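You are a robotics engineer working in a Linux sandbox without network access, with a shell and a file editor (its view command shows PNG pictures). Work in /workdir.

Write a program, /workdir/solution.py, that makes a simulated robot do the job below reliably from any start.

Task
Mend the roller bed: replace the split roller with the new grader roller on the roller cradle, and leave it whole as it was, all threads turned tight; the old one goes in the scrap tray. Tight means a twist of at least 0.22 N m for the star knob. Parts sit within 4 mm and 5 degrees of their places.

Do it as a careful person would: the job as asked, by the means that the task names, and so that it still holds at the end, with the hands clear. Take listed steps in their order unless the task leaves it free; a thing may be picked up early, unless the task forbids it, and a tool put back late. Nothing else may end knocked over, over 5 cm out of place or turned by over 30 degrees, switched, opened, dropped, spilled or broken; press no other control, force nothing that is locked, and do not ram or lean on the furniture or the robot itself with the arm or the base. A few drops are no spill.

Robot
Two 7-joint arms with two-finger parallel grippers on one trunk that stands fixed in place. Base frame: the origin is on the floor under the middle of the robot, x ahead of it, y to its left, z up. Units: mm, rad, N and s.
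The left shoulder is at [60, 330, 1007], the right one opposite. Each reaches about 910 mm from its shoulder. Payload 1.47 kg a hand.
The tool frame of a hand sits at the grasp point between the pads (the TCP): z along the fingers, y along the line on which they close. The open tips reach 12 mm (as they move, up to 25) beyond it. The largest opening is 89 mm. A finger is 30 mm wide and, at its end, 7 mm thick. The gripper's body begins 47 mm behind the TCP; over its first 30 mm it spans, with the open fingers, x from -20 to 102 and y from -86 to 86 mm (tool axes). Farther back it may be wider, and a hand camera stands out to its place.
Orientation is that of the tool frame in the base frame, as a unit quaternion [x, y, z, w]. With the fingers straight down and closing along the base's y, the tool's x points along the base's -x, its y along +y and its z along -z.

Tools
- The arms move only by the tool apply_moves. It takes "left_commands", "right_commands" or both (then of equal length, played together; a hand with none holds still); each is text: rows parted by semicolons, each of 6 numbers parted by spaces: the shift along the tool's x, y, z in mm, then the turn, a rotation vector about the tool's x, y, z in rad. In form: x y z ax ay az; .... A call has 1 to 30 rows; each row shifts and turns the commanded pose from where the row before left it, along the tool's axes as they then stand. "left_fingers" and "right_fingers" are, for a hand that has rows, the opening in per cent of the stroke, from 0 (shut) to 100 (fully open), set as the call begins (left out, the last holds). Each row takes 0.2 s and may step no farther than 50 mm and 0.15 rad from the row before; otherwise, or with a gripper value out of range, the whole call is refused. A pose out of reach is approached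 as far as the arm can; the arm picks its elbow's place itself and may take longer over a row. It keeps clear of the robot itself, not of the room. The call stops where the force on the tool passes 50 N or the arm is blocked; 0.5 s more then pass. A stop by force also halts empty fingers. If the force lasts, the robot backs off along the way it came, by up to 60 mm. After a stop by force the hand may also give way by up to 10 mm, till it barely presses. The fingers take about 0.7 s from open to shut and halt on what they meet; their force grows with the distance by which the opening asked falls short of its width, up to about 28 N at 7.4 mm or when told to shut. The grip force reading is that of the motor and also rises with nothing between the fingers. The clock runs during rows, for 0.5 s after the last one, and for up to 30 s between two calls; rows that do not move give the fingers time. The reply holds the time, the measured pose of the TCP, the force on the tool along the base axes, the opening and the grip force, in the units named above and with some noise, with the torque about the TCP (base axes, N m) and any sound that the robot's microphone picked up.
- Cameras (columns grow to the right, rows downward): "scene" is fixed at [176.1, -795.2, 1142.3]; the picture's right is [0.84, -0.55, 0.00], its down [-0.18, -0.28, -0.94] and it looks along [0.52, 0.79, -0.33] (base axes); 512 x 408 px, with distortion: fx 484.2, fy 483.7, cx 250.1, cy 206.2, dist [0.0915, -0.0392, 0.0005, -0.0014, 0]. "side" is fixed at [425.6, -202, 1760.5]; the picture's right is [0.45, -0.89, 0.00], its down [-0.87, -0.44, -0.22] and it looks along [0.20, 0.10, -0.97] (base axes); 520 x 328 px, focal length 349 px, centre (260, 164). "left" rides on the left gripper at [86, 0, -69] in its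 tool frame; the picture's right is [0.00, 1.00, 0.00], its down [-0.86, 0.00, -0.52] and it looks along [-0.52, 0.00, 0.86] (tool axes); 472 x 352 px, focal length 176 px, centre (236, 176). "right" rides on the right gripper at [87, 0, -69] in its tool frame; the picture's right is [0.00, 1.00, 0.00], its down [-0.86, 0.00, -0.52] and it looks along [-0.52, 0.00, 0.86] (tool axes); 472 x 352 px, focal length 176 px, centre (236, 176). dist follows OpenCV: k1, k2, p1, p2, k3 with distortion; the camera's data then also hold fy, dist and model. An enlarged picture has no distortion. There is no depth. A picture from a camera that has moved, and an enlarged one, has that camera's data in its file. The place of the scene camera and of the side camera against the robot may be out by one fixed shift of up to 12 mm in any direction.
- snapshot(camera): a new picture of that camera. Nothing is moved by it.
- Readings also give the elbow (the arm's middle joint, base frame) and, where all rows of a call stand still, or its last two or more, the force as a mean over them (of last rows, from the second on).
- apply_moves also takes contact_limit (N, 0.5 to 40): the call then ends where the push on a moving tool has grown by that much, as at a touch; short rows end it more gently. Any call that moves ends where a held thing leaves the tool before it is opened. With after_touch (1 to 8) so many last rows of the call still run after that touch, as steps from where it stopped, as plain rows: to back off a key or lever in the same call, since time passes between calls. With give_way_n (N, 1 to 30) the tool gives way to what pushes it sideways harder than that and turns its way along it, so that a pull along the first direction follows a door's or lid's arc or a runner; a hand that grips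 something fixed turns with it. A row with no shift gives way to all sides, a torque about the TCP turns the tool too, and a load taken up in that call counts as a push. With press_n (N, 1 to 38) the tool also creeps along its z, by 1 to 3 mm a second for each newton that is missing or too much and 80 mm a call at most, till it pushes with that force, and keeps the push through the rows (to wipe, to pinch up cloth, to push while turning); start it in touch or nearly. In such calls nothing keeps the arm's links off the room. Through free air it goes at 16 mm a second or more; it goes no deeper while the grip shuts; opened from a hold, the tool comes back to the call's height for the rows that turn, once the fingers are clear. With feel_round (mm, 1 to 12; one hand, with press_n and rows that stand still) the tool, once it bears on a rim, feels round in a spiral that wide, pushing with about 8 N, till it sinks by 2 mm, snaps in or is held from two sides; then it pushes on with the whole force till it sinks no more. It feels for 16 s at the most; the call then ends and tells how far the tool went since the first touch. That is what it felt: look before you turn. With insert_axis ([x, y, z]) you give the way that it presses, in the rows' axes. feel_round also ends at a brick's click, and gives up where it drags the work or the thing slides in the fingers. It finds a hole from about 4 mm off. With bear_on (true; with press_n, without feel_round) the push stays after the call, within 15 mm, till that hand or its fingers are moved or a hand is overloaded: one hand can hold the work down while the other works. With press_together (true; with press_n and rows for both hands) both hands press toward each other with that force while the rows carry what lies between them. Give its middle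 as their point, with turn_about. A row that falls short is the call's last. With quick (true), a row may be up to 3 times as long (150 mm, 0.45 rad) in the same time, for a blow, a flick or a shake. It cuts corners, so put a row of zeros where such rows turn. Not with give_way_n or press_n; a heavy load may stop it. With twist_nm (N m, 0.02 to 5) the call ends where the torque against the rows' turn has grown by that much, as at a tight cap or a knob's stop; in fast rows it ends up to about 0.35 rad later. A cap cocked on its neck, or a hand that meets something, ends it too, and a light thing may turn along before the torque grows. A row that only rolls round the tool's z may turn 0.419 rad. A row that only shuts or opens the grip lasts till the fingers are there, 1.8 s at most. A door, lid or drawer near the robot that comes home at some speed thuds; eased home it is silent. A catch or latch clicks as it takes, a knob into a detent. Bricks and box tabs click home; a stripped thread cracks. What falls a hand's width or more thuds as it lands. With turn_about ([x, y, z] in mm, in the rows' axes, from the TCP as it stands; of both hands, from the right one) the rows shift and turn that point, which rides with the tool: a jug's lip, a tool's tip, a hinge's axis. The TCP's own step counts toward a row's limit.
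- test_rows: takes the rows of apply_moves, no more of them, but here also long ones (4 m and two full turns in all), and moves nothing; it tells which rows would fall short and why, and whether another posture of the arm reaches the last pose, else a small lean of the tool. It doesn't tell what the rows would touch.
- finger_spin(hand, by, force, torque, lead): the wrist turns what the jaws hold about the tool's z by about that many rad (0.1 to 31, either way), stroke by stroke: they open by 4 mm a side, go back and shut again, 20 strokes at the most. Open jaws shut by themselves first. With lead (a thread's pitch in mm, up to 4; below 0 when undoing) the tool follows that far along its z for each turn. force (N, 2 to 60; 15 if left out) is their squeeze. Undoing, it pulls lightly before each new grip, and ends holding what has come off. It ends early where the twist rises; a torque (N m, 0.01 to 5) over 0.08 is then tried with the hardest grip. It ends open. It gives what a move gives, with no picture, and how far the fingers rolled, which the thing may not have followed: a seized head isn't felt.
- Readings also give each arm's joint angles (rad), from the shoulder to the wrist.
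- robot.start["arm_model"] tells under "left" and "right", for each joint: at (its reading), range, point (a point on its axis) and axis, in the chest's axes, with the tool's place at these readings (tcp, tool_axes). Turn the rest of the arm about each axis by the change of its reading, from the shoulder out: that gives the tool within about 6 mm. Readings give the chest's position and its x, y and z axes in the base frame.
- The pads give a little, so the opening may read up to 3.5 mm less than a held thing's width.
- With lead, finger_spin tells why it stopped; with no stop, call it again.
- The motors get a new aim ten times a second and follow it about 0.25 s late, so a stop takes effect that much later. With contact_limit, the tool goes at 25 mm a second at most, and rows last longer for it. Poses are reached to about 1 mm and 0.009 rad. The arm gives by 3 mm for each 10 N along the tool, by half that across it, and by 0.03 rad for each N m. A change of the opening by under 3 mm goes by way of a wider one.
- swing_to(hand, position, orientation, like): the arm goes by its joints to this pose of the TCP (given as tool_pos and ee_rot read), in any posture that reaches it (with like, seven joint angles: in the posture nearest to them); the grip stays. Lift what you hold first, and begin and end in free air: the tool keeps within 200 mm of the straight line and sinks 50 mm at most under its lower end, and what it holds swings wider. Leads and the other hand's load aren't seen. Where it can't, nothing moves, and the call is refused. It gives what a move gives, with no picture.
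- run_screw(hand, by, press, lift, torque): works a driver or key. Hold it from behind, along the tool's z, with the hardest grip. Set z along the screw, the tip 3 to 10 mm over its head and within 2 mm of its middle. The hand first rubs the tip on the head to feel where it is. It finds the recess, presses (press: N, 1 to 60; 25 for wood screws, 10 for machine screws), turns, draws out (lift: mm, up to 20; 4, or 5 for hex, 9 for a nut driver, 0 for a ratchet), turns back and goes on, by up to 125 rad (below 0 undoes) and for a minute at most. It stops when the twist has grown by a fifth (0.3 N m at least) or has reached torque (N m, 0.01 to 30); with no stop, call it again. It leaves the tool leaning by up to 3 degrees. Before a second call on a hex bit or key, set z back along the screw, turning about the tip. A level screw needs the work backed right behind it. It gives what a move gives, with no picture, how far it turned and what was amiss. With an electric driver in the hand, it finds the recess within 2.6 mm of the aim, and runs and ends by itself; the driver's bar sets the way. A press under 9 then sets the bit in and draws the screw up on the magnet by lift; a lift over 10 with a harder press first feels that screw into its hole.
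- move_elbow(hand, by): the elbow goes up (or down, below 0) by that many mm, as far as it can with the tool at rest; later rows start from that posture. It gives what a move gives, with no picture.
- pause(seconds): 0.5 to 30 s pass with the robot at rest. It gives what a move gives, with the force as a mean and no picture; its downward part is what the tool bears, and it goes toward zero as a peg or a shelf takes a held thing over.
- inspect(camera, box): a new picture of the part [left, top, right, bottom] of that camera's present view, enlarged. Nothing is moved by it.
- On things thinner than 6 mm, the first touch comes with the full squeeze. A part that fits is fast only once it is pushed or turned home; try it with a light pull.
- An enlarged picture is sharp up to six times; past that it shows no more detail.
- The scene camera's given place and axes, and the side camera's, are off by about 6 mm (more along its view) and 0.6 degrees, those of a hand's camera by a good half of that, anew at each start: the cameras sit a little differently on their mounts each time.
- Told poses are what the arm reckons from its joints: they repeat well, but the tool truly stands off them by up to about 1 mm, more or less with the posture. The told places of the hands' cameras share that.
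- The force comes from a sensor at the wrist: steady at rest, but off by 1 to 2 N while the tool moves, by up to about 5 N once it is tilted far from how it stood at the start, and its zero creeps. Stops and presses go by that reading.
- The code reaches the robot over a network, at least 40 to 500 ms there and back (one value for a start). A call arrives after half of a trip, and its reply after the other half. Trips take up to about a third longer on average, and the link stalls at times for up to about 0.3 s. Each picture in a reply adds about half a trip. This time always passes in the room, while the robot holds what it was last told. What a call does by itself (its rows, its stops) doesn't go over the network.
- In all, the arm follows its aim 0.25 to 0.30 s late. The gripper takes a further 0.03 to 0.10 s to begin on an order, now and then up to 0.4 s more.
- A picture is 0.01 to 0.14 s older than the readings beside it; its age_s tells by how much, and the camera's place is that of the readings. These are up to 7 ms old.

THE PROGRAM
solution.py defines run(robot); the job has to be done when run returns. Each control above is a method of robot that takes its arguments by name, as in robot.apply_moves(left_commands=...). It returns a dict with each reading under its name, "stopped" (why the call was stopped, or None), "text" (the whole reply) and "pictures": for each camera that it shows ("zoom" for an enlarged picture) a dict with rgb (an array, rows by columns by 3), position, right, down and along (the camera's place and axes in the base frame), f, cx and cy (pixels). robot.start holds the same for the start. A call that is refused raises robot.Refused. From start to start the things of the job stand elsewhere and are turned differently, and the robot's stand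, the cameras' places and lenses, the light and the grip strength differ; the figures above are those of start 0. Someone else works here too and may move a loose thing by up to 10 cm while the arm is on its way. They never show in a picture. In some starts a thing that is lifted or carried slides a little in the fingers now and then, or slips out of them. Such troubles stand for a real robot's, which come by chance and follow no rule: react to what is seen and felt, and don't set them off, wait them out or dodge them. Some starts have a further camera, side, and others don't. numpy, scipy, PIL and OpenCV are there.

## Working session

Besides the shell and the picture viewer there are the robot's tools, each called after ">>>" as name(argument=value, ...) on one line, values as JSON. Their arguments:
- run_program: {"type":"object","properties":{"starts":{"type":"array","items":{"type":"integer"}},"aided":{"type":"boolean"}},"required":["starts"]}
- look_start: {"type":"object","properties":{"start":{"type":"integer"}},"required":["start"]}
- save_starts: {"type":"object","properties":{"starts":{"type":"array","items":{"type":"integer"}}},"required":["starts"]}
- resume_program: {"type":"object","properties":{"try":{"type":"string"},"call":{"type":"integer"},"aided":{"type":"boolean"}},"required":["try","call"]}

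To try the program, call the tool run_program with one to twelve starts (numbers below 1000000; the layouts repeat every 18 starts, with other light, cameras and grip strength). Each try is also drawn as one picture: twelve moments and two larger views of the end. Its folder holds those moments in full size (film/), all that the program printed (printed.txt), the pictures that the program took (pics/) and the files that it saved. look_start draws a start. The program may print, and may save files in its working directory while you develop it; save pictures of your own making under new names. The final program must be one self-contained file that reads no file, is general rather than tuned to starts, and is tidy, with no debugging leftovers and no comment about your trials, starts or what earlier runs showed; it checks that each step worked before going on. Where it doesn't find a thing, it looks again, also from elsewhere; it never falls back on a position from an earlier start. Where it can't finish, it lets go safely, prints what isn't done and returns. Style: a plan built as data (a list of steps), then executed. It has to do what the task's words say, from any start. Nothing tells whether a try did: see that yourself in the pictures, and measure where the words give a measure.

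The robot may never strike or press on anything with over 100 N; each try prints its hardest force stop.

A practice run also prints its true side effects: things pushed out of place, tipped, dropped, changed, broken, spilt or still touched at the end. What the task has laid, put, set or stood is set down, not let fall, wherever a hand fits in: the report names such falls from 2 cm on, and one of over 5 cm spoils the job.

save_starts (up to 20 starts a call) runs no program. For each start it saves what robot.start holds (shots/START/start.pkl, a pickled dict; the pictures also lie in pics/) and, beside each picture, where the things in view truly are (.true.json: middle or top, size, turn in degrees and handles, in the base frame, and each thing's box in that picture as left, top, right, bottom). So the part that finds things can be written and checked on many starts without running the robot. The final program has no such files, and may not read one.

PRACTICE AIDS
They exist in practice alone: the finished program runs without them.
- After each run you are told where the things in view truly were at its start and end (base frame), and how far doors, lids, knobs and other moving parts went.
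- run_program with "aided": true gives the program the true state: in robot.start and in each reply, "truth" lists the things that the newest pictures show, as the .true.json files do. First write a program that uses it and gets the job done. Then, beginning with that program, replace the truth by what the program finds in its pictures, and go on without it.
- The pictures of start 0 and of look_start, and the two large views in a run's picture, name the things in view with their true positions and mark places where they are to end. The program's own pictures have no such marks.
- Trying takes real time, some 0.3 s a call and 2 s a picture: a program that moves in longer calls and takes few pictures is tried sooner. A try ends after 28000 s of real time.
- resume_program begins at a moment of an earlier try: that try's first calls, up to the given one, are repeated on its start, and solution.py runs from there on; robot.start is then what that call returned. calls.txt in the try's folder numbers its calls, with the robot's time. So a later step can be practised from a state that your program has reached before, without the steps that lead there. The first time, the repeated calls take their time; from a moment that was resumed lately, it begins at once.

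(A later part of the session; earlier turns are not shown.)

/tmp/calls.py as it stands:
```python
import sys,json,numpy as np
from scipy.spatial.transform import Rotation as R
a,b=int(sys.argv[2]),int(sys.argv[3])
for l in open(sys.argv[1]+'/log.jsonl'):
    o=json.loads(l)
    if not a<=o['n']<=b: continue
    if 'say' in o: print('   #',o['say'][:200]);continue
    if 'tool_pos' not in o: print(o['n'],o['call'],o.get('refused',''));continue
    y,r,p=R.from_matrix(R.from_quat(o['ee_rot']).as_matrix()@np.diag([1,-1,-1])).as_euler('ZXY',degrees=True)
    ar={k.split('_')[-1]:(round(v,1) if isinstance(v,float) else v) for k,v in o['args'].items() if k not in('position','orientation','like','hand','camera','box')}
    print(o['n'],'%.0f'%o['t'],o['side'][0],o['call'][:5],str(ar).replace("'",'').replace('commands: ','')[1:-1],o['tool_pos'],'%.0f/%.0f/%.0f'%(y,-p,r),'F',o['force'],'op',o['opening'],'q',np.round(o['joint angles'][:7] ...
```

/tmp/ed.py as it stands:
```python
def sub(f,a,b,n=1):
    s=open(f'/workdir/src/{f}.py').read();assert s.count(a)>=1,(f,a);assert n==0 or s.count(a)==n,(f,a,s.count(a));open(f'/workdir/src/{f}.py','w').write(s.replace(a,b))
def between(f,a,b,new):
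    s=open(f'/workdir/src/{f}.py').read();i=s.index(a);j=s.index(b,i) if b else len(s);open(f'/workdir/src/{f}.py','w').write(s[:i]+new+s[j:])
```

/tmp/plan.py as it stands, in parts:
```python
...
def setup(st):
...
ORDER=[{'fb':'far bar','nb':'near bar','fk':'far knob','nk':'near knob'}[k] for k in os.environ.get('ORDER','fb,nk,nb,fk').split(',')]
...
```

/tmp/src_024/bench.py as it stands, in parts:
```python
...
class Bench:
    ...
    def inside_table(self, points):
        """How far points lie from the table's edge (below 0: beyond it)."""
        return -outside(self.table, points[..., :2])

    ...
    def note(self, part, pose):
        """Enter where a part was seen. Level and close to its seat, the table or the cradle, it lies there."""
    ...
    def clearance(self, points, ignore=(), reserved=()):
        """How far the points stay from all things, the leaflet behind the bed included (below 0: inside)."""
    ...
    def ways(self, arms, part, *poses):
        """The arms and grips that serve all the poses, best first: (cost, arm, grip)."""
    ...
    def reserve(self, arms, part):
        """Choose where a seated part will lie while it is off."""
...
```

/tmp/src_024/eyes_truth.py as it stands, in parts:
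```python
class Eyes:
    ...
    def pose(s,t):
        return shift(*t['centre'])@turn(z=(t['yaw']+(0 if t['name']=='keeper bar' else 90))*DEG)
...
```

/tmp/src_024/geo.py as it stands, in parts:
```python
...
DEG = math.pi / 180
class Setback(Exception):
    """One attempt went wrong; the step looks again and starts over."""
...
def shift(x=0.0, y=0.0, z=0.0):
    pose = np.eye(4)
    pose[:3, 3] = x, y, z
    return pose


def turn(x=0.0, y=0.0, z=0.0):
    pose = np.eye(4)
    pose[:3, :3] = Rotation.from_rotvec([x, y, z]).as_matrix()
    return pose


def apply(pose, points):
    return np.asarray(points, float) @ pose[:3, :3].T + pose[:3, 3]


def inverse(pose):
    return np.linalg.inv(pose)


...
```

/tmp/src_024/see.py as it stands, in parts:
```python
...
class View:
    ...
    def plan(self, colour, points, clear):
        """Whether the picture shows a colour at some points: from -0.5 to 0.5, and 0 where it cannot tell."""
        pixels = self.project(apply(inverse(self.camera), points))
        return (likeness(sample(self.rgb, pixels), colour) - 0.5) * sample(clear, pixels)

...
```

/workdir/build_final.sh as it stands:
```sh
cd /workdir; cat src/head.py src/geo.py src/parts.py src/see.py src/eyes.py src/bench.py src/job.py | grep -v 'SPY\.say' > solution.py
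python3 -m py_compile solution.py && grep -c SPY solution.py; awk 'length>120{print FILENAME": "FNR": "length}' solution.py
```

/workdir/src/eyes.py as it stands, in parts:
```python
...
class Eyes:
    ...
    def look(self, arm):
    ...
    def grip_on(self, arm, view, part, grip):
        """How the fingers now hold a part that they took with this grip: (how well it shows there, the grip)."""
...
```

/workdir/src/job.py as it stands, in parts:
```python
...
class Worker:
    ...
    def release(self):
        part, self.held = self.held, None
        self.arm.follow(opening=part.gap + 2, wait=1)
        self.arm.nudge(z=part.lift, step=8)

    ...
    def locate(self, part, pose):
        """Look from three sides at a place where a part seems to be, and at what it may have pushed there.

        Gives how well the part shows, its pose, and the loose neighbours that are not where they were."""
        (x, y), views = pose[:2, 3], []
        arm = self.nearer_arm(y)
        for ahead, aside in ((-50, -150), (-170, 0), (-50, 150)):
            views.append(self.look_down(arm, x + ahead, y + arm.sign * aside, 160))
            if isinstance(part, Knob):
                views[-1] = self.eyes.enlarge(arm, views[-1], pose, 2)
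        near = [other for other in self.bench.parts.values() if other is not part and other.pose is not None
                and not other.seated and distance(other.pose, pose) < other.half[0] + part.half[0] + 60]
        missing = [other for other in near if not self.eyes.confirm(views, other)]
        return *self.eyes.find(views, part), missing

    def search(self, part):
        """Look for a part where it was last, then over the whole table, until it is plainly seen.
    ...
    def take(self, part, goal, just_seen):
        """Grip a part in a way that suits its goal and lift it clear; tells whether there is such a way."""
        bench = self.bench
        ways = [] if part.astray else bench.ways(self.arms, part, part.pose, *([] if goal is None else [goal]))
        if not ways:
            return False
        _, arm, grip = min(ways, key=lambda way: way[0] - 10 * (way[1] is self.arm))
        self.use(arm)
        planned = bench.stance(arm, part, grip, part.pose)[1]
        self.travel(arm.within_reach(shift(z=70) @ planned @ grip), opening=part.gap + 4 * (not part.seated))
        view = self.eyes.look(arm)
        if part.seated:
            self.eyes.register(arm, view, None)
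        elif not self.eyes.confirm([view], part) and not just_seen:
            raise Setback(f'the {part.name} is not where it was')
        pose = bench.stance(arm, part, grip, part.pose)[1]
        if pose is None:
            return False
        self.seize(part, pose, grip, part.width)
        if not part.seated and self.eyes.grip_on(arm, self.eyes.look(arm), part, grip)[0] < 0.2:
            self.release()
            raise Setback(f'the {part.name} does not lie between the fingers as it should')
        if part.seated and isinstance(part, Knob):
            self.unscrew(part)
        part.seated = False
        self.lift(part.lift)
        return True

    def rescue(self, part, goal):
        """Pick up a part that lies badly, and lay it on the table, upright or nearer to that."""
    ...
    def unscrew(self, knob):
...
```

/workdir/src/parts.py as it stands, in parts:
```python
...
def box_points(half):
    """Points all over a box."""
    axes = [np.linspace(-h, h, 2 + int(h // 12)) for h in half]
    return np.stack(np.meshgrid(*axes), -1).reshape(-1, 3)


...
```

```bash
cd /workdir; python3 /tmp/calls.py runs/025_start56 350 386 | cut -c1-190; python3 /tmp/calls.py runs/025_start58 339 376 | cut -c1-190
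```

```text
350 snapshot 
   # confirm near bar 0.82 [592.48, 49.88, 800.53] 89.47
   # STEP screw the far star knob on tight
351 758 r apply 3 [592.6, 50.4, 939.7] 90/-0/-0 F [-0.5, -1.5, -0.7] op 24.8 q [0.4, 0.7, 0.4, 1.1, -0.3, 1.3, -0.8]   
352 760 r swing  [520.6, -559.1, 1010.1] -26/-0/0 F [-0.1, -1.2, -0.9] op 24.8 q [-0.2, 0.1, -0.2, 1.8, 0.0, 1.3, -0.0]   
353 766 l apply fingers: 56.3, 19 [797.4, 180.0, 841.4] 36/20/0 F [-0.1, 0.4, -0.2] op 49.6 q [0.2, 1.0, 0.2, 0.9, -0.5, 1.0, 1.1]   
354 pause 
355 snapshot 
   # confirm far knob 0.75 [801.1, 179.38, 752.62] 64.91
356 771 l apply limit: 10, 10 [798.4, 178.4, 799.4] 25/20/-0 F [-0.2, 0.5, -0.3] op 49.6 q [0.1, 1.0, 0.2, 1.0, -0.5, 0.9, 1.0]   
357 774 l apply limit: 6, 13 [797.9, 179.9, 771.7] 25/20/-0 F [-0.1, 0.4, -0.2] op 49.6 q [0.1, 1.1, 0.2, 1.0, -0.5, 0.8, 1.0]   
358 776 l apply fingers: 0.0, 2 [798.0, 179.7, 771.0] 25/20/-0 F [-0.1, 0.4, -0.2] op 0.0 q [0.1, 1.1, 0.2, 1.0, -0.5, 0.8, 1.0]   
359 778 l apply fingers: 53.6, 2 [798.0, 179.7, 771.0] 25/20/-0 F [-0.2, 0.4, -0.2] op 47.2 q [0.1, 1.1, 0.2, 1.0, -0.5, 0.8, 1.0]   
360 780 l apply 4 [797.5, 179.7, 799.8] 25/20/-0 F [-0.2, 0.4, 0.0] op 47.2 q [0.1, 1.0, 0.2, 1.0, -0.5, 0.8, 1.0]   
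   # SETBACK the fingers did not get round the far knob
361 781 l apply 3 [797.2, 178.7, 838.8] 25/20/-0 F [-0.2, 0.4, -0.3] op 47.2 q [0.1, 1.0, 0.2, 1.0, -0.5, 0.9, 0.9]   
362 784 l apply fingers: 100.0, 7 [723.1, 180.5, 949.7] 0/30/0 F [-0.1, 0.5, -0.4] op 88.4 q [-0.1, 0.4, 0.4, 1.7, -0.6, 0.5, 0.6]   
363 pause 
364 snapshot 
   # find far knob 1 0.74 [893.22, 213.08, 750.01] [0.0, -0.0, 1.0] 17.73
365 791 l apply fingers: 100.0, 8 [841.6, 64.8, 900.2] -0/30/-0 F [-0.2, 0.5, -0.1] op 88.4 q [0.3, 1.2, 0.3, 0.6, -0.5, 0.9, 0.5]   
366 pause 
367 snapshot 
368 inspect 
369 796 l apply fingers: 100.0, 9 [724.1, 214.1, 900.5] -0/30/0 F [-0.4, 0.4, -0.4] op 88.4 q [-0.2, 0.5, 0.4, 1.8, -0.6, 0.4, 0.6]   
370 pause 
371 snapshot 
372 inspect 
373 801 l apply fingers: 100.0, 9 [843.5, 366.4, 899.8] 0/30/-0 F [-0.3, 0.6, -0.3] op 88.4 q [-0.3, 0.9, 0.4, 1.2, -0.5, 0.6, 0.2]   
374 pause 
375 snapshot 
376 inspect 
   # find far knob 3 0.76 [891.78, 213.22, 752.72] [0.0, -0.06, 1.0] 15.38
377 810 l apply fingers: 56.3, 8 [883.7, 214.9, 842.9] -4/35/-0 F [-0.3, 0.4, -0.1] op 49.6 q [-0.0, 1.2, 0.3, 0.9, -0.6, 0.6, 0.3]   
378 pause 
379 snapshot 
   # confirm far knob 0.79 [891.56, 213.22, 752.6] 15.41
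380 815 l apply limit: 10, 10 [884.3, 215.8, 800.6] -4/35/-0 F [-0.2, 0.5, -0.4] op 49.6 q [-0.0, 1.2, 0.3, 0.8, -0.6, 0.5, 0.3]   
381 816 l apply limit: 10, 2 [883.0, 215.6, 799.6] -5/35/-0 F [-0.2, 0.5, -0.3] op 49.6 q [-0.0, 1.2, 0.3, 0.9, -0.6, 0.5, 0.3]   
382 820 l apply limit: 6, 13 [883.9, 215.4, 772.3] -4/35/0 F [-0.3, 0.5, -0.1] op 49.6 q [-0.0, 1.3, 0.3, 0.8, -0.6, 0.5, 0.3]   
383 822 l apply fingers: 0.0, 2 [883.9, 215.4, 772.3] -4/35/0 F [-0.4, 0.5, -0.2] op 35.2 q [-0.0, 1.3, 0.3, 0.8, -0.6, 0.5, 0.3]   
384 pause 
385 snapshot 
386 inspect 
   # in hand far knob 0.53 [-0.6, 0.0, -0.51] 2.43
339 snapshot 
   # confirm near bar 0.88 [592.2, 50.3, 800.45] 90.0
   # STEP screw the far star knob on tight
340 624 r apply 3 [591.8, 49.8, 940.0] 90/0/0 F [-0.5, 0.2, -0.8] op 24.8 q [0.4, 0.7, 0.4, 1.1, -0.3, 1.3, -0.8]   
341 626 r swing  [519.3, -561.1, 1010.5] -26/0/-0 F [-0.1, 0.1, -0.3] op 24.8 q [-0.2, 0.1, -0.2, 1.8, 0.0, 1.2, -0.0]   
342 632 l apply fingers: 56.3, 19 [797.5, 195.4, 848.0] 10/15/-0 F [0.1, 0.6, -1.2] op 49.6 q [0.2, 1.0, -0.1, 1.0, -0.1, 0.9, 0.4]   
343 632 l apply 2 [798.4, 194.3, 840.3] 10/15/0 F [0.1, 0.6, -1.3] op 49.6 q [0.2, 1.0, -0.1, 1.0, -0.1, 0.9, 0.4]   
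344 pause 
345 snapshot 
   # confirm far knob 0.76 [800.65, 193.81, 752.62] 29.95
346 636 l apply limit: 10, 10 [797.3, 194.3, 799.4] 10/15/-0 F [0.4, 0.7, -1.3] op 49.6 q [0.2, 1.0, -0.1, 1.0, -0.1, 0.8, 0.4]   
347 640 l apply limit: 6, 13 [797.1, 193.9, 770.6] 10/15/0 F [-0.1, 0.4, -1.6] op 49.6 q [0.2, 1.1, -0.1, 1.0, -0.1, 0.8, 0.4]   
348 641 l apply fingers: 0.0, 2 [797.1, 193.9, 770.8] 10/15/0 F [0.3, 0.4, -1.3] op 0.0 q [0.2, 1.1, -0.1, 1.0, -0.1, 0.8, 0.4]   
349 642 l apply fingers: 53.6, 2 [797.1, 193.9, 770.8] 10/15/0 F [0.1, 0.1, -1.2] op 47.1 q [0.2, 1.1, -0.1, 1.0, -0.1, 0.8, 0.4]   
350 644 l apply 4 [798.2, 194.5, 798.8] 10/15/0 F [-0.3, 0.3, -0.9] op 47.1 q [0.2, 1.0, -0.1, 1.0, -0.1, 0.8, 0.4]   
   # SETBACK the fingers did not get round the far knob
351 645 l apply 3 [798.2, 194.6, 832.2] 10/15/-0 F [-0.3, 0.3, -1.3] op 47.1 q [0.2, 1.0, -0.1, 1.0, -0.1, 0.9, 0.4]   
352 647 l apply fingers: 100.0, 8 [720.8, 194.3, 950.3] -0/30/0 F [-0.2, 0.3, -1.3] op 88.7 q [0.3, 0.4, -0.1, 1.8, -0.2, 0.5, 0.3]   
353 pause 
354 snapshot 
   # find far knob 1 0.74 [816.92, 101.92, 752.06] [-0.58, 0.0, 0.82] -116.87
355 653 l apply fingers: 100.0, 11 [769.2, -47.9, 901.4] 0/30/-0 F [0.6, 1.1, -1.0] op 88.7 q [0.6, 1.0, -0.1, 0.9, -0.2, 0.8, 0.7]   
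356 654 l apply 2 [766.7, -46.4, 899.7] 0/30/-0 F [0.3, 0.4, -1.5] op 88.7 q [0.6, 1.0, -0.1, 0.9, -0.2, 0.8, 0.7]   
357 pause 
358 snapshot 
359 inspect 
360 658 l apply fingers: 100.0, 9 [647.5, 102.5, 902.0] 0/30/0 F [0.1, 0.0, -1.6] op 88.7 q [0.6, 0.4, -0.2, 2.0, -0.4, 0.4, 0.7]   
361 pause 
362 snapshot 
363 inspect 
364 662 l apply fingers: 100.0, 9 [767.3, 252.0, 900.0] -0/30/-0 F [-0.4, 0.0, -1.2] op 88.7 q [0.1, 0.6, -0.0, 1.6, -0.1, 0.4, 0.2]   
365 pause 
366 snapshot 
367 inspect 
   # find far knob 3 0.8 [813.63, 102.04, 751.36] [0.0, -0.04, 1.0] 29.05
368 668 l apply fingers: 56.3, 8 [809.3, 103.3, 841.9] -11/20/-0 F [0.1, 0.4, -0.9] op 49.6 q [0.3, 1.1, 0.0, 0.9, -0.1, 0.8, 0.2]   
369 pause 
370 snapshot 
   # confirm far knob 0.73 [813.8, 101.75, 752.63] 79.84
371 672 l apply limit: 10, 10 [808.9, 102.9, 799.1] -0/20/-0 F [0.0, 0.1, -1.5] op 49.6 q [0.3, 1.1, -0.0, 0.9, -0.1, 0.8, 0.4]   
372 675 l apply limit: 6, 13 [811.0, 102.9, 772.3] -0/20/0 F [0.0, 0.2, -1.2] op 49.6 q [0.3, 1.2, -0.0, 0.9, -0.1, 0.8, 0.4]   
373 676 l apply fingers: 0.0, 2 [811.0, 102.9, 772.4] -0/20/0 F [0.0, 0.4, -1.0] op 35.6 q [0.3, 1.2, -0.0, 0.9, -0.1, 0.8, 0.4]   
374 pause 
375 snapshot 
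376 inspect 
   # in hand far knob 0.39 [-1.72, 0.0, -1.77] 0.43
```

```bash
cd /workdir; cat /tmp/plan.py; cat > /tmp/e3.py <<'E'
exec(open('/tmp/ed.py').read())
sub('job',"""        if not part.seated and self.eyes.grip_on(arm, self.eyes.look(arm), part, grip)[0] < 0.2:
            self.release()
            raise Setback(f'the {part.name} does not lie between the fingers as it should')
        if part.seated and isinstance(part, Knob):
            self.unscrew(part)
        part.seated = False
""","""        if isinstance(part, Knob):
            if part.seated:
                self.unscrew(part)
        elif not part.seated and self.eyes.grip_on(arm, self.eyes.look(arm), part, grip)[0] < 0.2:
            self.release()
            raise Setback(f'the fingers are not at the middle of the {part.name}')
        part.seated = False
""")
E
python3 /tmp/e3.py
```

```text
import sys,pickle,json,glob,time,os
os.chdir('/workdir');exec(open('lab.py').read())
A=pickle.load(open('/tmp/all.pkl','rb'))
BACK={int(r.split('start')[1])%18:v[5] for r,v in A.items()}
def setup(st):
    class R: pass
    r=R();r.start=pickle.load(open(f'shots/{st}/start.pkl','rb'))
    T=sum((json.load(open(f))['things'] for f in glob.glob(f'shots/{st}/pics/*.true.json')),[])
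    y0=[-50,50,50,50,50,-50,50,150,100,50,150,100,50,100,0,0,100,50][st%18];x0=720 if st%18==7 else 670
    w=Worker(r);b=w.bench;b.bed=shift(x0,y0,740);b.slot=-30.;b.back=BACK.get(st,175.);foot=apply(b.bed,block((b.back,b.back+5),(-220,220),(0,)));b.leaflet=ConvexHull(np.vstack([foot + way for way in ((-6, 0, -15), (120, 0, 300), (500, 0, -15))]))
    b.table=ConvexHull([(x0-160,y0-650),(x0-160,y0+650),(x0+500,y0-650),(x0+500,y0+650)])
    b.furnish();b.note(b.parts['scrap tray'],shift(x0,y0-340,760))
    t=[t for t in T if t['name']=='grader roller' and t['centre'][1]>y0+130][0]
    b.note(b.parts['new roller'],shift(*t['centre'])@turn(z=(t['yaw']+90)*DEG))
    b.cradle=max((at_height(b.parts['new roller'].pose,740)@shift(0,y) for y in(-41,41)),key=lambda p:p[1,3])
    return w,b
ORDER=[{'fb':'far bar','nb':'near bar','fk':'far knob','nk':'near knob'}[k] for k in os.environ.get('ORDER','fb,nk,nb,fk').split(',')]

if __name__=='__main__':
  for st in map(int,sys.argv[1:]):
    w,b=setup(st);t0=time.time();out=[]
    for name in ORDER:
        p=b.parts[name];b.reserve(w.arms,p)
        ways=b.ways(w.arms,p,p.seat,p.spot)
        if not ways: out.append(name+' NONE');continue
        _,a,g=ways[0];q=apply(inverse(b.bed),p.spot[:3,3])
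        tool=b.stance(a,p,g,p.seat)[1]@g
        out.append('%s %s l%.0f %s (%.0f,%.0f,%.0f)'%(name[0]+name[-3],a.side[0],angles(g)[1]/DEG,('h%.0f'%(b.stroke(a,p,g)/DEG) if 'knob' in name else 'r%.0f s%.0f'%(angles(tool)[2]/DEG,a.spare(tool))),q[0],q[1],heading(p.spot)/DEG))
    for name in ('far bar', 'near bar', 'far knob', 'near knob'):
        p=b.parts[name];p.pose=p.spot;p.seated=False
    for name in ('far bar', 'near bar', 'far knob', 'near knob'):
        p=b.parts[name]
        if not b.ways(w.arms,p,p.pose,p.seat): out.append('BACK!'+name)
    p=b.parts['split roller'];ways=b.ways(w.arms,p,p.pose,b.parts['scrap tray'].pose@shift(z=9));out.append('S %s%.0f'%(ways[0][1].side[0],angles(ways[0][2])[1]/DEG) if ways else 'S NONE');p.pose=b.parts['scrap tray'].pose@shift(z=9);p.seated=False
    p=b.parts['new roller'];ways=b.ways(w.arms,p,p.pose,p.seat);out.append('N %s%.0f'%(ways[0][1].side[0],angles(ways[0][2])[1]/DEG) if ways else 'N NONE')
    print(st,'%.0fs'%(time.time()-t0),'b%.0f'%b.back,' | '.join(out),flush=True)
```

```bash
cd /workdir; cat > /tmp/t12.py <<'E'
import sys;ARGS=sys.argv[1:];sys.argv=sys.argv[:1]
exec(open('/tmp/plan.py').read().split("if __name__")[0])
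import collections
rng=np.random.default_rng(0)
for st in map(int,ARGS):
    w,b=setup(st);t0=time.time()
    for name in ORDER: b.reserve(w.arms,b.parts[name])
    for name in ORDER: p=b.parts[name];p.pose=p.spot;p.seated=False
    sp=b.parts['split roller'];tray=b.parts['scrap tray'];C=collections.Counter();bad=[]
    t=tray.pose
    for a in np.arange(0,360,45)*DEG:
        tray.pose=shift(95*math.cos(a),95*math.sin(a))@t@turn(z=rng.uniform(-.4,.4));pts=apply(tray.pose,box_points(tray.half))
        if b.clearance(pts,[tray])<2 or b.inside_table(pts).min()<0: continue
        ok=b.ways(w.arms,sp,sp.pose,tray.pose@shift(z=9));C['tray',bool(ok)]+=1
        if not ok: bad.append(('tray',np.round(apply(inverse(b.bed),tray.pose[:3,3])[:2])))
    tray.pose=t;sp.pose=t@shift(z=9);sp.seated=False;n=b.parts['new roller'];b.note(n,n.seat)
    for name in ('far bar','near bar','far knob','near knob'):
        p=b.parts[name]
        for d in(50,97):
          for a in np.arange(0,360,45)*DEG+rng.uniform(0,.7):
            p.pose=shift(d*math.cos(a),d*math.sin(a))@p.spot@turn(z=rng.uniform(-.3,.3));pts=apply(p.pose,box_points(p.half))
            if b.clearance(pts,[p])<2 or b.inside_table(pts).min()<0: continue
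            out='take' if b.ways(w.arms,p,p.pose,p.seat) else None
            if not out:
                for out,o,m,l in (('rescue',p.offsets,9,1),('slide',p.ends,9,1),('tight',p.offsets,4,1),('squeeze',p.offsets,4,-3)):
                    if b.rescue(w.arms,p,p.seat,o,m,l): break
                else: out='NONE';bad.append((name,np.round(apply(inverse(b.bed),p.pose[:3,3])[:2]),round(b.clearance(pts,[p]))))
            C[name,out]+=1
        b.note(p,p.seat)
    print(st,'%.0fs'%(time.time()-t0),' '.join(f'{k[0]}:{k[1]}={v}' for k,v in C.items()),'\n    BAD',bad,flush=True)
E
(timeout 560 python3 /tmp/t12.py 0 1 7 8 10 > /tmp/o1.txt 2>&1 &) ; timeout 560 python3 /tmp/t12.py 5 11 14 16 17 > /tmp/o2.txt 2>&1; sleep 5; cat /tmp/o1.txt /tmp/o2.txt
```

```text
0 13s tray:True=3 near bar:take=3 far knob:rescue=1 far knob:take=5 near knob:take=9 
    BAD []
1 9s tray:True=3 far bar:take=1 near bar:take=4 far knob:take=6 near knob:take=6 
    BAD []
7 12s tray:True=3 far bar:take=3 far bar:rescue=2 near bar:take=4 far knob:take=10 far knob:rescue=2 near knob:take=4 
    BAD []
8 17s tray:True=1 far bar:take=5 near bar:take=6 far knob:take=6 far knob:squeeze=1 far knob:rescue=2 near knob:take=6 
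    BAD []
10 7s tray:True=3 far bar:take=1 near bar:take=3 far knob:take=4 far knob:rescue=1 near knob:take=8 
    BAD []
5 14s tray:True=3 near bar:take=3 far knob:rescue=1 far knob:take=5 near knob:take=8 
    BAD []
11 12s tray:True=3 near bar:take=3 far knob:rescue=2 near knob:take=8 
    BAD []
14 11s tray:True=2 far bar:take=5 near bar:take=5 far knob:take=9 near knob:take=6 
    BAD []
16 10s tray:True=3 near bar:take=4 far knob:take=7 near knob:take=8 
    BAD []
17 8s tray:True=3 far bar:take=3 near bar:take=4 far knob:take=11 near knob:take=5 
    BAD []
```

```bash
cd /workdir; cat src/slips.py; sh build_final.sh; cp solution.py view/solution_026.py; wc -l solution.py
```

```text
# ---- development only: open the fingers at a random point of a carry, to practise the recovery
_travel=Worker.travel
def _slippy(self,goal,opening=None):
    part,arm=self.held,self.arm
    if not hasattr(self,'rng'):
        self.rng=np.random.default_rng(int(abs(self.robot.start['left_tool_pos'][0])*10)+SEED);self.count={}
    if part is not None and distance(arm.pose,goal)>90 and self.count.get(part.name,0)<2 and self.rng.random()<CHANCE:
        self.count[part.name]=self.count.get(part.name,0)+1
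        points=np.vstack([hand_points(arm.opening),apply(inverse(self.grip),box_points(part.half))])
        way=self.route(goal,points,15);k=int(self.rng.integers(1,len(way)))
        arm.follow(arm.line(way[0],20)+way[1:k])
        at=(arm.pose@inverse(self.grip))
        SPY.say('DROP',part.name,apply(inverse(self.bench.bed),at[:3,3]));print('DROP',part.name,np.round(apply(inverse(self.bench.bed),at[:3,3])))
        arm.follow(arm.line(way[k],20)+way[k+1:k+2],opening=part.width+14,wait=0);arm.nudge(z=12);arm.follow(opening=0,wait=1)
        part.pose=at
        self.check_hold()
    return _travel(self,goal,opening)
Worker.travel=_slippy
SEED,CHANCE=2,.45
0
1676 solution.py
```

>>> run_program(starts=[79,62,63,64,65,66])

```text
start 79: the program ran to its end; ended at 942 s after 499 calls; force stops 0; side effects: none; picture: runs/026_start79/film.png
truly, at the start (base frame, mm): grader roller middle [720.0, 240.0, 785.0], turned -90.0 degrees; grader roller middle [720.0, 180.0, 785.0], turned -90.0 degrees; grader roller middle [684.0, 429.0, 785.0], turned -91.0 degrees; grader roller middle [720.0, 60.0, 785.0], turned -90.0 degrees; keeper bar middle [642.0, 150.0, 800.0], turned -90.0 degrees; keeper bar middle [798.0, 150.0, 800.0], turned -90.0 degrees; star knob middle [642.0, 150.0, 822.0], turned -90.0 degrees; star knob middle [798.0, 150.0, 822.0], turned -90.0 degrees; split roller middle [720.0, 120.0, 785.0], turned -90.0 degrees; scrap tray top [720.0, -190.0, 744.0], turned -90.0 degrees; scrap tray middle [720.0, -190.0, 760.0], turned -90.0 degrees
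truly, at the end (base frame, mm): grader roller middle [720.0, 240.0, 785.0], turned -90.0 degrees; grader roller middle [720.0, 180.0, 785.0], turned -90.0 degrees; grader roller middle [721.0, 120.0, 785.0], turned -90.0 degrees; grader roller middle [720.0, 60.0, 785.0], turned -90.0 degrees; keeper bar middle [643.0, 149.0, 800.0], turned -90.0 degrees; keeper bar middle [798.0, 151.0, 800.0], turned -90.0 degrees; star knob middle [642.0, 150.0, 822.0], turned -124.0 degrees; star knob middle [798.0, 150.0, 822.0], turned -81.0 degrees; split roller middle [723.0, -185.0, 769.0], turned -90.0 degrees; scrap tray top [720.0, -190.0, 744.0], turned -90.0 degrees; roller cradle middle [685.0, 470.0, 765.0], turned -91.0 degrees
Setback: the far bar is not where it was.
The roller bed is mended.

start 62: the program ran to its end; ended at 1058 s after 489 calls; force stops 0; side effects: none; picture: runs/026_start62/film.png
truly, at the start (base frame, mm): grader roller middle [670.0, 190.0, 785.0], turned -90.0 degrees; grader roller middle [670.0, 130.0, 785.0], turned -90.0 degrees; grader roller middle [720.0, 308.0, 785.0], turned -97.0 degrees; grader roller middle [670.0, 10.0, 785.0], turned -90.0 degrees; keeper bar middle [592.0, 100.0, 800.0], turned -90.0 degrees; keeper bar middle [748.0, 100.0, 800.0], turned -90.0 degrees; star knob middle [592.0, 100.0, 822.0], turned -90.0 degrees; star knob middle [748.0, 100.0, 822.0], turned -90.0 degrees; split roller middle [670.0, 70.0, 785.0], turned -90.0 degrees; scrap tray top [670.0, -240.0, 744.0], turned -90.0 degrees
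truly, at the end (base frame, mm): grader roller middle [670.0, 190.0, 785.0], turned -90.0 degrees; grader roller middle [671.0, 131.0, 785.0], turned -90.0 degrees; grader roller middle [671.0, 70.0, 785.0], turned -90.0 degrees; grader roller middle [670.0, 10.0, 785.0], turned -90.0 degrees; keeper bar middle [592.0, 100.0, 800.0], turned -90.0 degrees; keeper bar middle [748.0, 100.0, 800.0], turned -90.0 degrees; star knob middle [592.0, 100.0, 822.0], turned -62.0 degrees; star knob middle [748.0, 100.0, 822.0], turned 17.0 degrees; split roller middle [672.0, -233.0, 769.0], turned -90.0 degrees; scrap tray top [670.0, -240.0, 744.0], turned -90.0 degrees; roller cradle middle [725.0, 349.0, 765.0], turned -97.0 degrees; scrap tray middle [670.0, -240.0, 760.0], turned -90.0 degrees
The roller bed is mended.

start 63: the program ran to its end; ended at 1022 s after 496 calls; force stops 0; side effects: none; picture: runs/026_start63/film.png
truly, at the start (base frame, mm): grader roller middle [670.0, 140.0, 785.0], turned -90.0 degrees; grader roller middle [670.0, 80.0, 785.0], turned -90.0 degrees; grader roller middle [654.0, 314.0, 785.0], turned -105.0 degrees; grader roller middle [670.0, -40.0, 785.0], turned -90.0 degrees; keeper bar middle [592.0, 50.0, 800.0], turned -90.0 degrees; keeper bar middle [748.0, 50.0, 800.0], turned -90.0 degrees; star knob middle [592.0, 50.0, 822.0], turned -90.0 degrees; star knob middle [748.0, 50.0, 822.0], turned -90.0 degrees; split roller middle [670.0, 20.0, 785.0], turned -90.0 degrees; scrap tray top [670.0, -290.0, 744.0], turned -90.0 degrees
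truly, at the end (base frame, mm): grader roller middle [670.0, 140.0, 785.0], turned -90.0 degrees; grader roller middle [670.0, 80.0, 785.0], turned -90.0 degrees; grader roller middle [671.0, 20.0, 785.0], turned -90.0 degrees; grader roller middle [670.0, -40.0, 785.0], turned -90.0 degrees; keeper bar middle [592.0, 51.0, 800.0], turned -90.0 degrees; keeper bar middle [748.0, 50.0, 800.0], turned -90.0 degrees; star knob middle [592.0, 50.0, 822.0], turned 36.0 degrees; star knob middle [748.0, 50.0, 822.0], turned -23.0 degrees; split roller middle [673.0, -294.0, 769.0], turned -90.0 degrees; scrap tray top [670.0, -290.0, 744.0], turned -90.0 degrees; roller cradle middle [664.0, 353.0, 765.0], turned -105.0 degrees; scrap tray middle [670.0, -290.0, 760.0], turned -90.0 degrees
The roller bed is mended.

start 64: the program ran to its end; ended at 949 s after 468 calls; force stops 0; side effects: none; picture: runs/026_start64/film.png
truly, at the start (base frame, mm): grader roller middle [670.0, 240.0, 785.0], turned -90.0 degrees; grader roller middle [670.0, 180.0, 785.0], turned -90.0 degrees; grader roller middle [730.0, 442.0, 785.0], turned -127.0 degrees; grader roller middle [670.0, 60.0, 785.0], turned -90.0 degrees; keeper bar middle [592.0, 150.0, 800.0], turned -90.0 degrees; keeper bar middle [748.0, 150.0, 800.0], turned -90.0 degrees; star knob middle [592.0, 150.0, 822.0], turned -90.0 degrees; star knob middle [748.0, 150.0, 822.0], turned -90.0 degrees; split roller middle [670.0, 120.0, 785.0], turned -90.0 degrees; scrap tray top [670.0, -190.0, 744.0], turned -90.0 degrees; scrap tray middle [670.0, -190.0, 760.0], turned -90.0 degrees
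truly, at the end (base frame, mm): grader roller middle [670.0, 240.0, 785.0], turned -90.0 degrees; grader roller middle [670.0, 180.0, 785.0], turned -90.0 degrees; grader roller middle [671.0, 120.0, 785.0], turned -90.0 degrees; grader roller middle [670.0, 60.0, 785.0], turned -90.0 degrees; keeper bar middle [592.0, 149.0, 800.0], turned -90.0 degrees; keeper bar middle [749.0, 149.0, 800.0], turned -90.0 degrees; star knob middle [592.0, 150.0, 822.0], turned 24.0 degrees; star knob middle [748.0, 150.0, 822.0], turned -9.0 degrees; split roller middle [672.0, -200.0, 769.0], turned -90.0 degrees; scrap tray top [670.0, -190.0, 744.0], turned -90.0 degrees; roller cradle middle [754.0, 474.0, 765.0], turned -127.0 degrees
The roller bed is mended.

start 65: the program ran to its end; ended at 1021 s after 474 calls; force stops 0; side effects: none; picture: runs/026_start65/film.png
truly, at the start (base frame, mm): grader roller middle [670.0, 190.0, 785.0], turned -90.0 degrees; grader roller middle [670.0, 130.0, 785.0], turned -90.0 degrees; grader roller middle [764.0, 355.0, 785.0], turned -98.0 degrees; grader roller middle [670.0, 10.0, 785.0], turned -90.0 degrees; keeper bar middle [592.0, 100.0, 800.0], turned -90.0 degrees; keeper bar middle [748.0, 100.0, 800.0], turned -90.0 degrees; star knob middle [592.0, 100.0, 822.0], turned -90.0 degrees; star knob middle [748.0, 100.0, 822.0], turned -90.0 degrees; split roller middle [670.0, 70.0, 785.0], turned -90.0 degrees; scrap tray top [670.0, -240.0, 744.0], turned -90.0 degrees
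truly, at the end (base frame, mm): grader roller middle [670.0, 190.0, 785.0], turned -90.0 degrees; grader roller middle [671.0, 129.0, 785.0], turned -90.0 degrees; grader roller middle [671.0, 70.0, 785.0], turned -90.0 degrees; grader roller middle [670.0, 10.0, 785.0], turned -90.0 degrees; keeper bar middle [593.0, 101.0, 800.0], turned -90.0 degrees; keeper bar middle [749.0, 100.0, 800.0], turned -90.0 degrees; star knob middle [592.0, 100.0, 822.0], turned -60.0 degrees; star knob middle [748.0, 100.0, 822.0], turned -26.0 degrees; split roller middle [675.0, -234.0, 769.0], turned -91.0 degrees; scrap tray top [670.0, -240.0, 744.0], turned -90.0 degrees; roller cradle middle [770.0, 395.0, 765.0], turned -98.0 degrees; scrap tray middle [670.0, -240.0, 760.0], turned -90.0 degrees
The roller bed is mended.

start 66: the program ran to its end; ended at 980 s after 521 calls; force stops 0; side effects: none; picture: runs/026_start66/film.png
truly, at the start (base frame, mm): grader roller middle [670.0, 140.0, 785.0], turned -90.0 degrees; grader roller middle [670.0, 80.0, 785.0], turned -90.0 degrees; grader roller middle [733.0, 279.0, 785.0], turned -72.0 degrees; grader roller middle [670.0, -40.0, 785.0], turned -90.0 degrees; keeper bar middle [592.0, 50.0, 800.0], turned -90.0 degrees; keeper bar middle [748.0, 50.0, 800.0], turned -90.0 degrees; star knob middle [592.0, 50.0, 822.0], turned -90.0 degrees; star knob middle [748.0, 50.0, 822.0], turned -90.0 degrees; split roller middle [670.0, 20.0, 785.0], turned -90.0 degrees; scrap tray top [670.0, -290.0, 744.0], turned -90.0 degrees; roller cradle middle [720.0, 318.0, 765.0], turned -72.0 degrees
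truly, at the end (base frame, mm): grader roller middle [670.0, 140.0, 785.0], turned -90.0 degrees; grader roller middle [671.0, 81.0, 785.0], turned -90.0 degrees; grader roller middle [671.0, 19.0, 785.0], turned -90.0 degrees; grader roller middle [670.0, -40.0, 785.0], turned -90.0 degrees; keeper bar middle [592.0, 51.0, 800.0], turned -90.0 degrees; keeper bar middle [749.0, 49.0, 800.0], turned -90.0 degrees; star knob middle [592.0, 50.0, 822.0], turned 7.0 degrees; star knob middle [748.0, 50.0, 822.0], turned -48.0 degrees; split roller middle [672.0, -283.0, 769.0], turned -90.0 degrees; scrap tray top [670.0, -290.0, 744.0], turned -90.0 degrees; scrap tray middle [670.0, -290.0, 760.0], turned -90.0 degrees; roller cradle middle [720.0, 318.0, 765.0], turned -72.0 degrees
The roller bed is mended.
```

View /workdir/runs/026_start79/film.png

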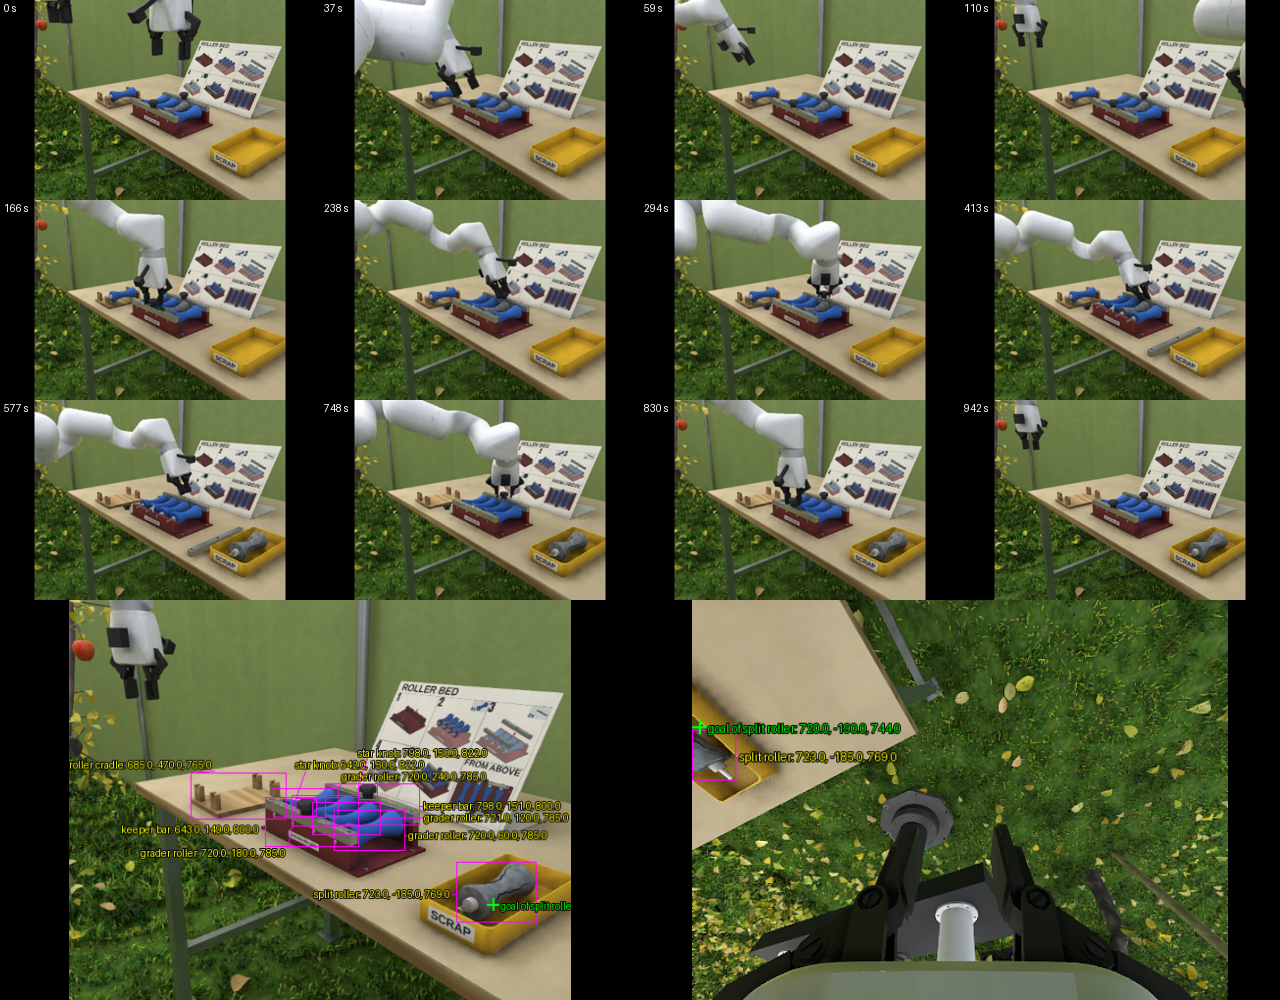

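>>> run_program(starts=[67,68,69,70,71,77])

```text
start 67: the program ran to its end; ended at 1014 s after 504 calls; force stops 0; side effects: none; picture: runs/027_start67/film.png
truly, at the start (base frame, mm): grader roller middle [670.0, 190.0, 785.0], turned -90.0 degrees; grader roller middle [670.0, 130.0, 785.0], turned -90.0 degrees; grader roller middle [776.0, 376.0, 785.0], turned -72.0 degrees; grader roller middle [670.0, 10.0, 785.0], turned -90.0 degrees; keeper bar middle [592.0, 100.0, 800.0], turned -90.0 degrees; keeper bar middle [748.0, 100.0, 800.0], turned -90.0 degrees; star knob middle [592.0, 100.0, 822.0], turned -90.0 degrees; star knob middle [748.0, 100.0, 822.0], turned -90.0 degrees; split roller middle [670.0, 70.0, 785.0], turned -90.0 degrees; scrap tray top [670.0, -240.0, 744.0], turned -90.0 degrees
truly, at the end (base frame, mm): grader roller middle [670.0, 190.0, 785.0], turned -90.0 degrees; grader roller middle [671.0, 130.0, 785.0], turned -90.0 degrees; grader roller middle [671.0, 70.0, 785.0], turned -90.0 degrees; grader roller middle [670.0, 10.0, 785.0], turned -90.0 degrees; keeper bar middle [592.0, 101.0, 800.0], turned -90.0 degrees; keeper bar middle [749.0, 101.0, 800.0], turned -90.0 degrees; star knob middle [592.0, 100.0, 822.0], turned -38.0 degrees; star knob middle [748.0, 100.0, 822.0], turned -118.0 degrees; split roller middle [674.0, -230.0, 769.0], turned -90.0 degrees; scrap tray top [670.0, -240.0, 744.0], turned -90.0 degrees; roller cradle middle [763.0, 415.0, 765.0], turned -72.0 degrees; scrap tray middle [670.0, -240.0, 760.0], turned -90.0 degrees
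Setback: the fingers did not get round the near knob.
The roller bed is mended.

start 68: the program ran to its end; ended at 1081 s after 542 calls; force stops 0; side effects: none; picture: runs/027_start68/film.png
truly, at the start (base frame, mm): grader roller middle [670.0, 90.0, 785.0], turned -90.0 degrees; grader roller middle [670.0, 30.0, 785.0], turned -90.0 degrees; grader roller middle [636.0, 204.0, 785.0], turned -84.0 degrees; grader roller middle [670.0, -90.0, 785.0], turned -90.0 degrees; keeper bar middle [592.0, 0.0, 800.0], turned -90.0 degrees; keeper bar middle [748.0, 0.0, 800.0], turned -90.0 degrees; star knob middle [592.0, 0.0, 822.0], turned -90.0 degrees; star knob middle [748.0, 0.0, 822.0], turned -90.0 degrees; split roller middle [670.0, -30.0, 785.0], turned -90.0 degrees; scrap tray top [670.0, -340.0, 744.0], turned -90.0 degrees; scrap tray middle [670.0, -340.0, 760.0], turned -90.0 degrees; roller cradle middle [632.0, 245.0, 765.0], turned -84.0 degrees
truly, at the end (base frame, mm): grader roller middle [670.0, 90.0, 785.0], turned -90.0 degrees; grader roller middle [671.0, 30.0, 785.0], turned -90.0 degrees; grader roller middle [671.0, -30.0, 785.0], turned -90.0 degrees; grader roller middle [670.0, -90.0, 785.0], turned -90.0 degrees; keeper bar middle [591.0, 0.0, 800.0], turned -90.0 degrees; keeper bar middle [748.0, 0.0, 800.0], turned -90.0 degrees; star knob middle [592.0, 0.0, 822.0], turned 6.0 degrees; star knob middle [748.0, 0.0, 822.0], turned -49.0 degrees; split roller middle [672.0, -345.0, 769.0], turned -91.0 degrees; scrap tray top [670.0, -340.0, 744.0], turned -90.0 degrees; scrap tray middle [670.0, -340.0, 760.0], turned -90.0 degrees; roller cradle middle [632.0, 245.0, 765.0], turned -84.0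 degrees
Setback: the far bar slipped out of the fingers.
The roller bed is mended.

start 69: the program ran to its end; ended at 1036 s after 500 calls; force stops 0; side effects: none; picture: runs/027_start69/film.png
truly, at the start (base frame, mm): grader roller middle [670.0, 90.0, 785.0], turned -90.0 degrees; grader roller middle [670.0, 30.0, 785.0], turned -90.0 degrees; grader roller middle [672.0, 274.0, 785.0], turned -53.0 degrees; grader roller middle [670.0, -90.0, 785.0], turned -90.0 degrees; keeper bar middle [592.0, 0.0, 800.0], turned -90.0 degrees; keeper bar middle [748.0, 0.0, 800.0], turned -90.0 degrees; star knob middle [592.0, 0.0, 822.0], turned -90.0 degrees; star knob middle [748.0, 0.0, 822.0], turned -90.0 degrees; split roller middle [670.0, -30.0, 785.0], turned -90.0 degrees; scrap tray top [670.0, -340.0, 744.0], turned -90.0 degrees; roller cradle middle [648.0, 307.0, 765.0], turned -53.0 degrees; scrap tray middle [670.0, -340.0, 760.0], turned -90.0 degrees
truly, at the end (base frame, mm): grader roller middle [670.0, 90.0, 785.0], turned -90.0 degrees; grader roller middle [670.0, 29.0, 785.0], turned -90.0 degrees; grader roller middle [671.0, -30.0, 785.0], turned -90.0 degrees; grader roller middle [670.0, -90.0, 785.0], turned -90.0 degrees; keeper bar middle [592.0, 1.0, 800.0], turned -90.0 degrees; keeper bar middle [748.0, 1.0, 800.0], turned -90.0 degrees; star knob middle [592.0, 0.0, 822.0], turned 14.0 degrees; star knob middle [748.0, 0.0, 822.0], turned -29.0 degrees; split roller middle [673.0, -333.0, 769.0], turned -90.0 degrees; scrap tray top [670.0, -340.0, 744.0], turned -90.0 degrees; scrap tray middle [670.0, -340.0, 760.0], turned -90.0 degrees; roller cradle middle [648.0, 307.0, 765.0], turned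 -53.0 degrees
The roller bed is mended.

start 70: the program ran to its end; ended at 1253 s after 665 calls; force stops 0; side effects: none; picture: runs/027_start70/film.png
truly, at the start (base frame, mm): grader roller middle [670.0, 190.0, 785.0], turned -90.0 degrees; grader roller middle [670.0, 130.0, 785.0], turned -90.0 degrees; grader roller middle [659.0, 396.0, 785.0], turned -85.0 degrees; grader roller middle [670.0, 10.0, 785.0], turned -90.0 degrees; keeper bar middle [592.0, 100.0, 800.0], turned -90.0 degrees; keeper bar middle [748.0, 100.0, 800.0], turned -90.0 degrees; star knob middle [592.0, 100.0, 822.0], turned -90.0 degrees; star knob middle [748.0, 100.0, 822.0], turned -90.0 degrees; split roller middle [670.0, 70.0, 785.0], turned -90.0 degrees; scrap tray top [670.0, -240.0, 744.0], turned -90.0 degrees; roller cradle middle [656.0, 436.0, 765.0], turned -85.0 degrees
truly, at the end (base frame, mm): grader roller middle [670.0, 190.0, 785.0], turned -90.0 degrees; grader roller middle [670.0, 129.0, 785.0], turned -90.0 degrees; grader roller middle [670.0, 70.0, 785.0], turned -90.0 degrees; grader roller middle [670.0, 10.0, 785.0], turned -90.0 degrees; keeper bar middle [592.0, 100.0, 800.0], turned -90.0 degrees; keeper bar middle [748.0, 101.0, 800.0], turned -90.0 degrees; star knob middle [592.0, 100.0, 822.0], turned 17.0 degrees; star knob middle [748.0, 100.0, 822.0], turned 21.0 degrees; split roller middle [673.0, -231.0, 769.0], turned -90.0 degrees; scrap tray top [670.0, -240.0, 744.0], turned -90.0 degrees; roller cradle middle [656.0, 436.0, 765.0], turned -85.0 degrees; scrap tray middle [670.0, -240.0, 760.0], turned -90.0 degrees
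Setback: the far knob slipped out of the fingers.
Setback: the far knob slipped out of the fingers.
The roller bed is mended.

start 71: the program ran to its end; ended at 963 s after 492 calls; force stops 0; side effects: none; picture: runs/027_start71/film.png
truly, at the start (base frame, mm): grader roller middle [670.0, 140.0, 785.0], turned -90.0 degrees; grader roller middle [670.0, 80.0, 785.0], turned -90.0 degrees; grader roller middle [632.0, 334.0, 785.0], turned -115.0 degrees; grader roller middle [670.0, -40.0, 785.0], turned -90.0 degrees; keeper bar middle [592.0, 50.0, 800.0], turned -90.0 degrees; keeper bar middle [748.0, 50.0, 800.0], turned -90.0 degrees; star knob middle [592.0, 50.0, 822.0], turned -90.0 degrees; star knob middle [748.0, 50.0, 822.0], turned -90.0 degrees; split roller middle [670.0, 20.0, 785.0], turned -90.0 degrees; scrap tray top [670.0, -290.0, 744.0], turned -90.0 degrees; roller cradle middle [649.0, 371.0, 765.0], turned -115.0 degrees
truly, at the end (base frame, mm): grader roller middle [670.0, 140.0, 785.0], turned -90.0 degrees; grader roller middle [671.0, 80.0, 785.0], turned -90.0 degrees; grader roller middle [671.0, 20.0, 785.0], turned -90.0 degrees; grader roller middle [670.0, -40.0, 785.0], turned -90.0 degrees; keeper bar middle [592.0, 50.0, 800.0], turned -90.0 degrees; keeper bar middle [748.0, 50.0, 800.0], turned -90.0 degrees; star knob middle [592.0, 50.0, 822.0], turned 25.0 degrees; star knob middle [748.0, 50.0, 822.0], turned -13.0 degrees; split roller middle [673.0, -283.0, 769.0], turned -90.0 degrees; scrap tray top [670.0, -290.0, 744.0], turned -90.0 degrees; roller cradle middle [649.0, 371.0, 765.0], turned -115.0 degrees; scrap tray middle [670.0, -290.0, 760.0], turned -90.0 degrees
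The roller bed is mended.

start 77: the program ran to its end; ended at 1001 s after 524 calls; force stops 0; side effects: none; picture: runs/027_start77/film.png
truly, at the start (base frame, mm): grader roller middle [670.0, 40.0, 785.0], turned -90.0 degrees; grader roller middle [670.0, -20.0, 785.0], turned -90.0 degrees; grader roller middle [665.0, 240.0, 785.0], turned -125.0 degrees; grader roller middle [670.0, -140.0, 785.0], turned -90.0 degrees; keeper bar middle [592.0, -50.0, 800.0], turned -90.0 degrees; keeper bar middle [748.0, -50.0, 800.0], turned -90.0 degrees; star knob middle [592.0, -50.0, 822.0], turned -90.0 degrees; star knob middle [748.0, -50.0, 822.0], turned -90.0 degrees; split roller middle [670.0, -80.0, 785.0], turned -90.0 degrees; scrap tray top [670.0, -390.0, 744.0], turned -90.0 degrees
truly, at the end (base frame, mm): grader roller middle [670.0, 40.0, 785.0], turned -90.0 degrees; grader roller middle [671.0, -20.0, 785.0], turned -90.0 degrees; grader roller middle [671.0, -80.0, 785.0], turned -90.0 degrees; grader roller middle [670.0, -140.0, 785.0], turned -90.0 degrees; keeper bar middle [592.0, -49.0, 800.0], turned -90.0 degrees; keeper bar middle [748.0, -50.0, 800.0], turned -90.0 degrees; star knob middle [592.0, -50.0, 822.0], turned -1.0 degrees; star knob middle [748.0, -50.0, 822.0], turned -79.0 degrees; split roller middle [673.0, -400.0, 769.0], turned -90.0 degrees; scrap tray top [670.0, -390.0, 744.0], turned -90.0 degrees; scrap tray middle [670.0, -390.0, 760.0], turned -90.0 degrees; roller cradle middle [688.0, 274.0, 765.0], turned -125.0 degrees
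Setback: the far knob slipped out of the fingers.
The roller bed is mended.
```

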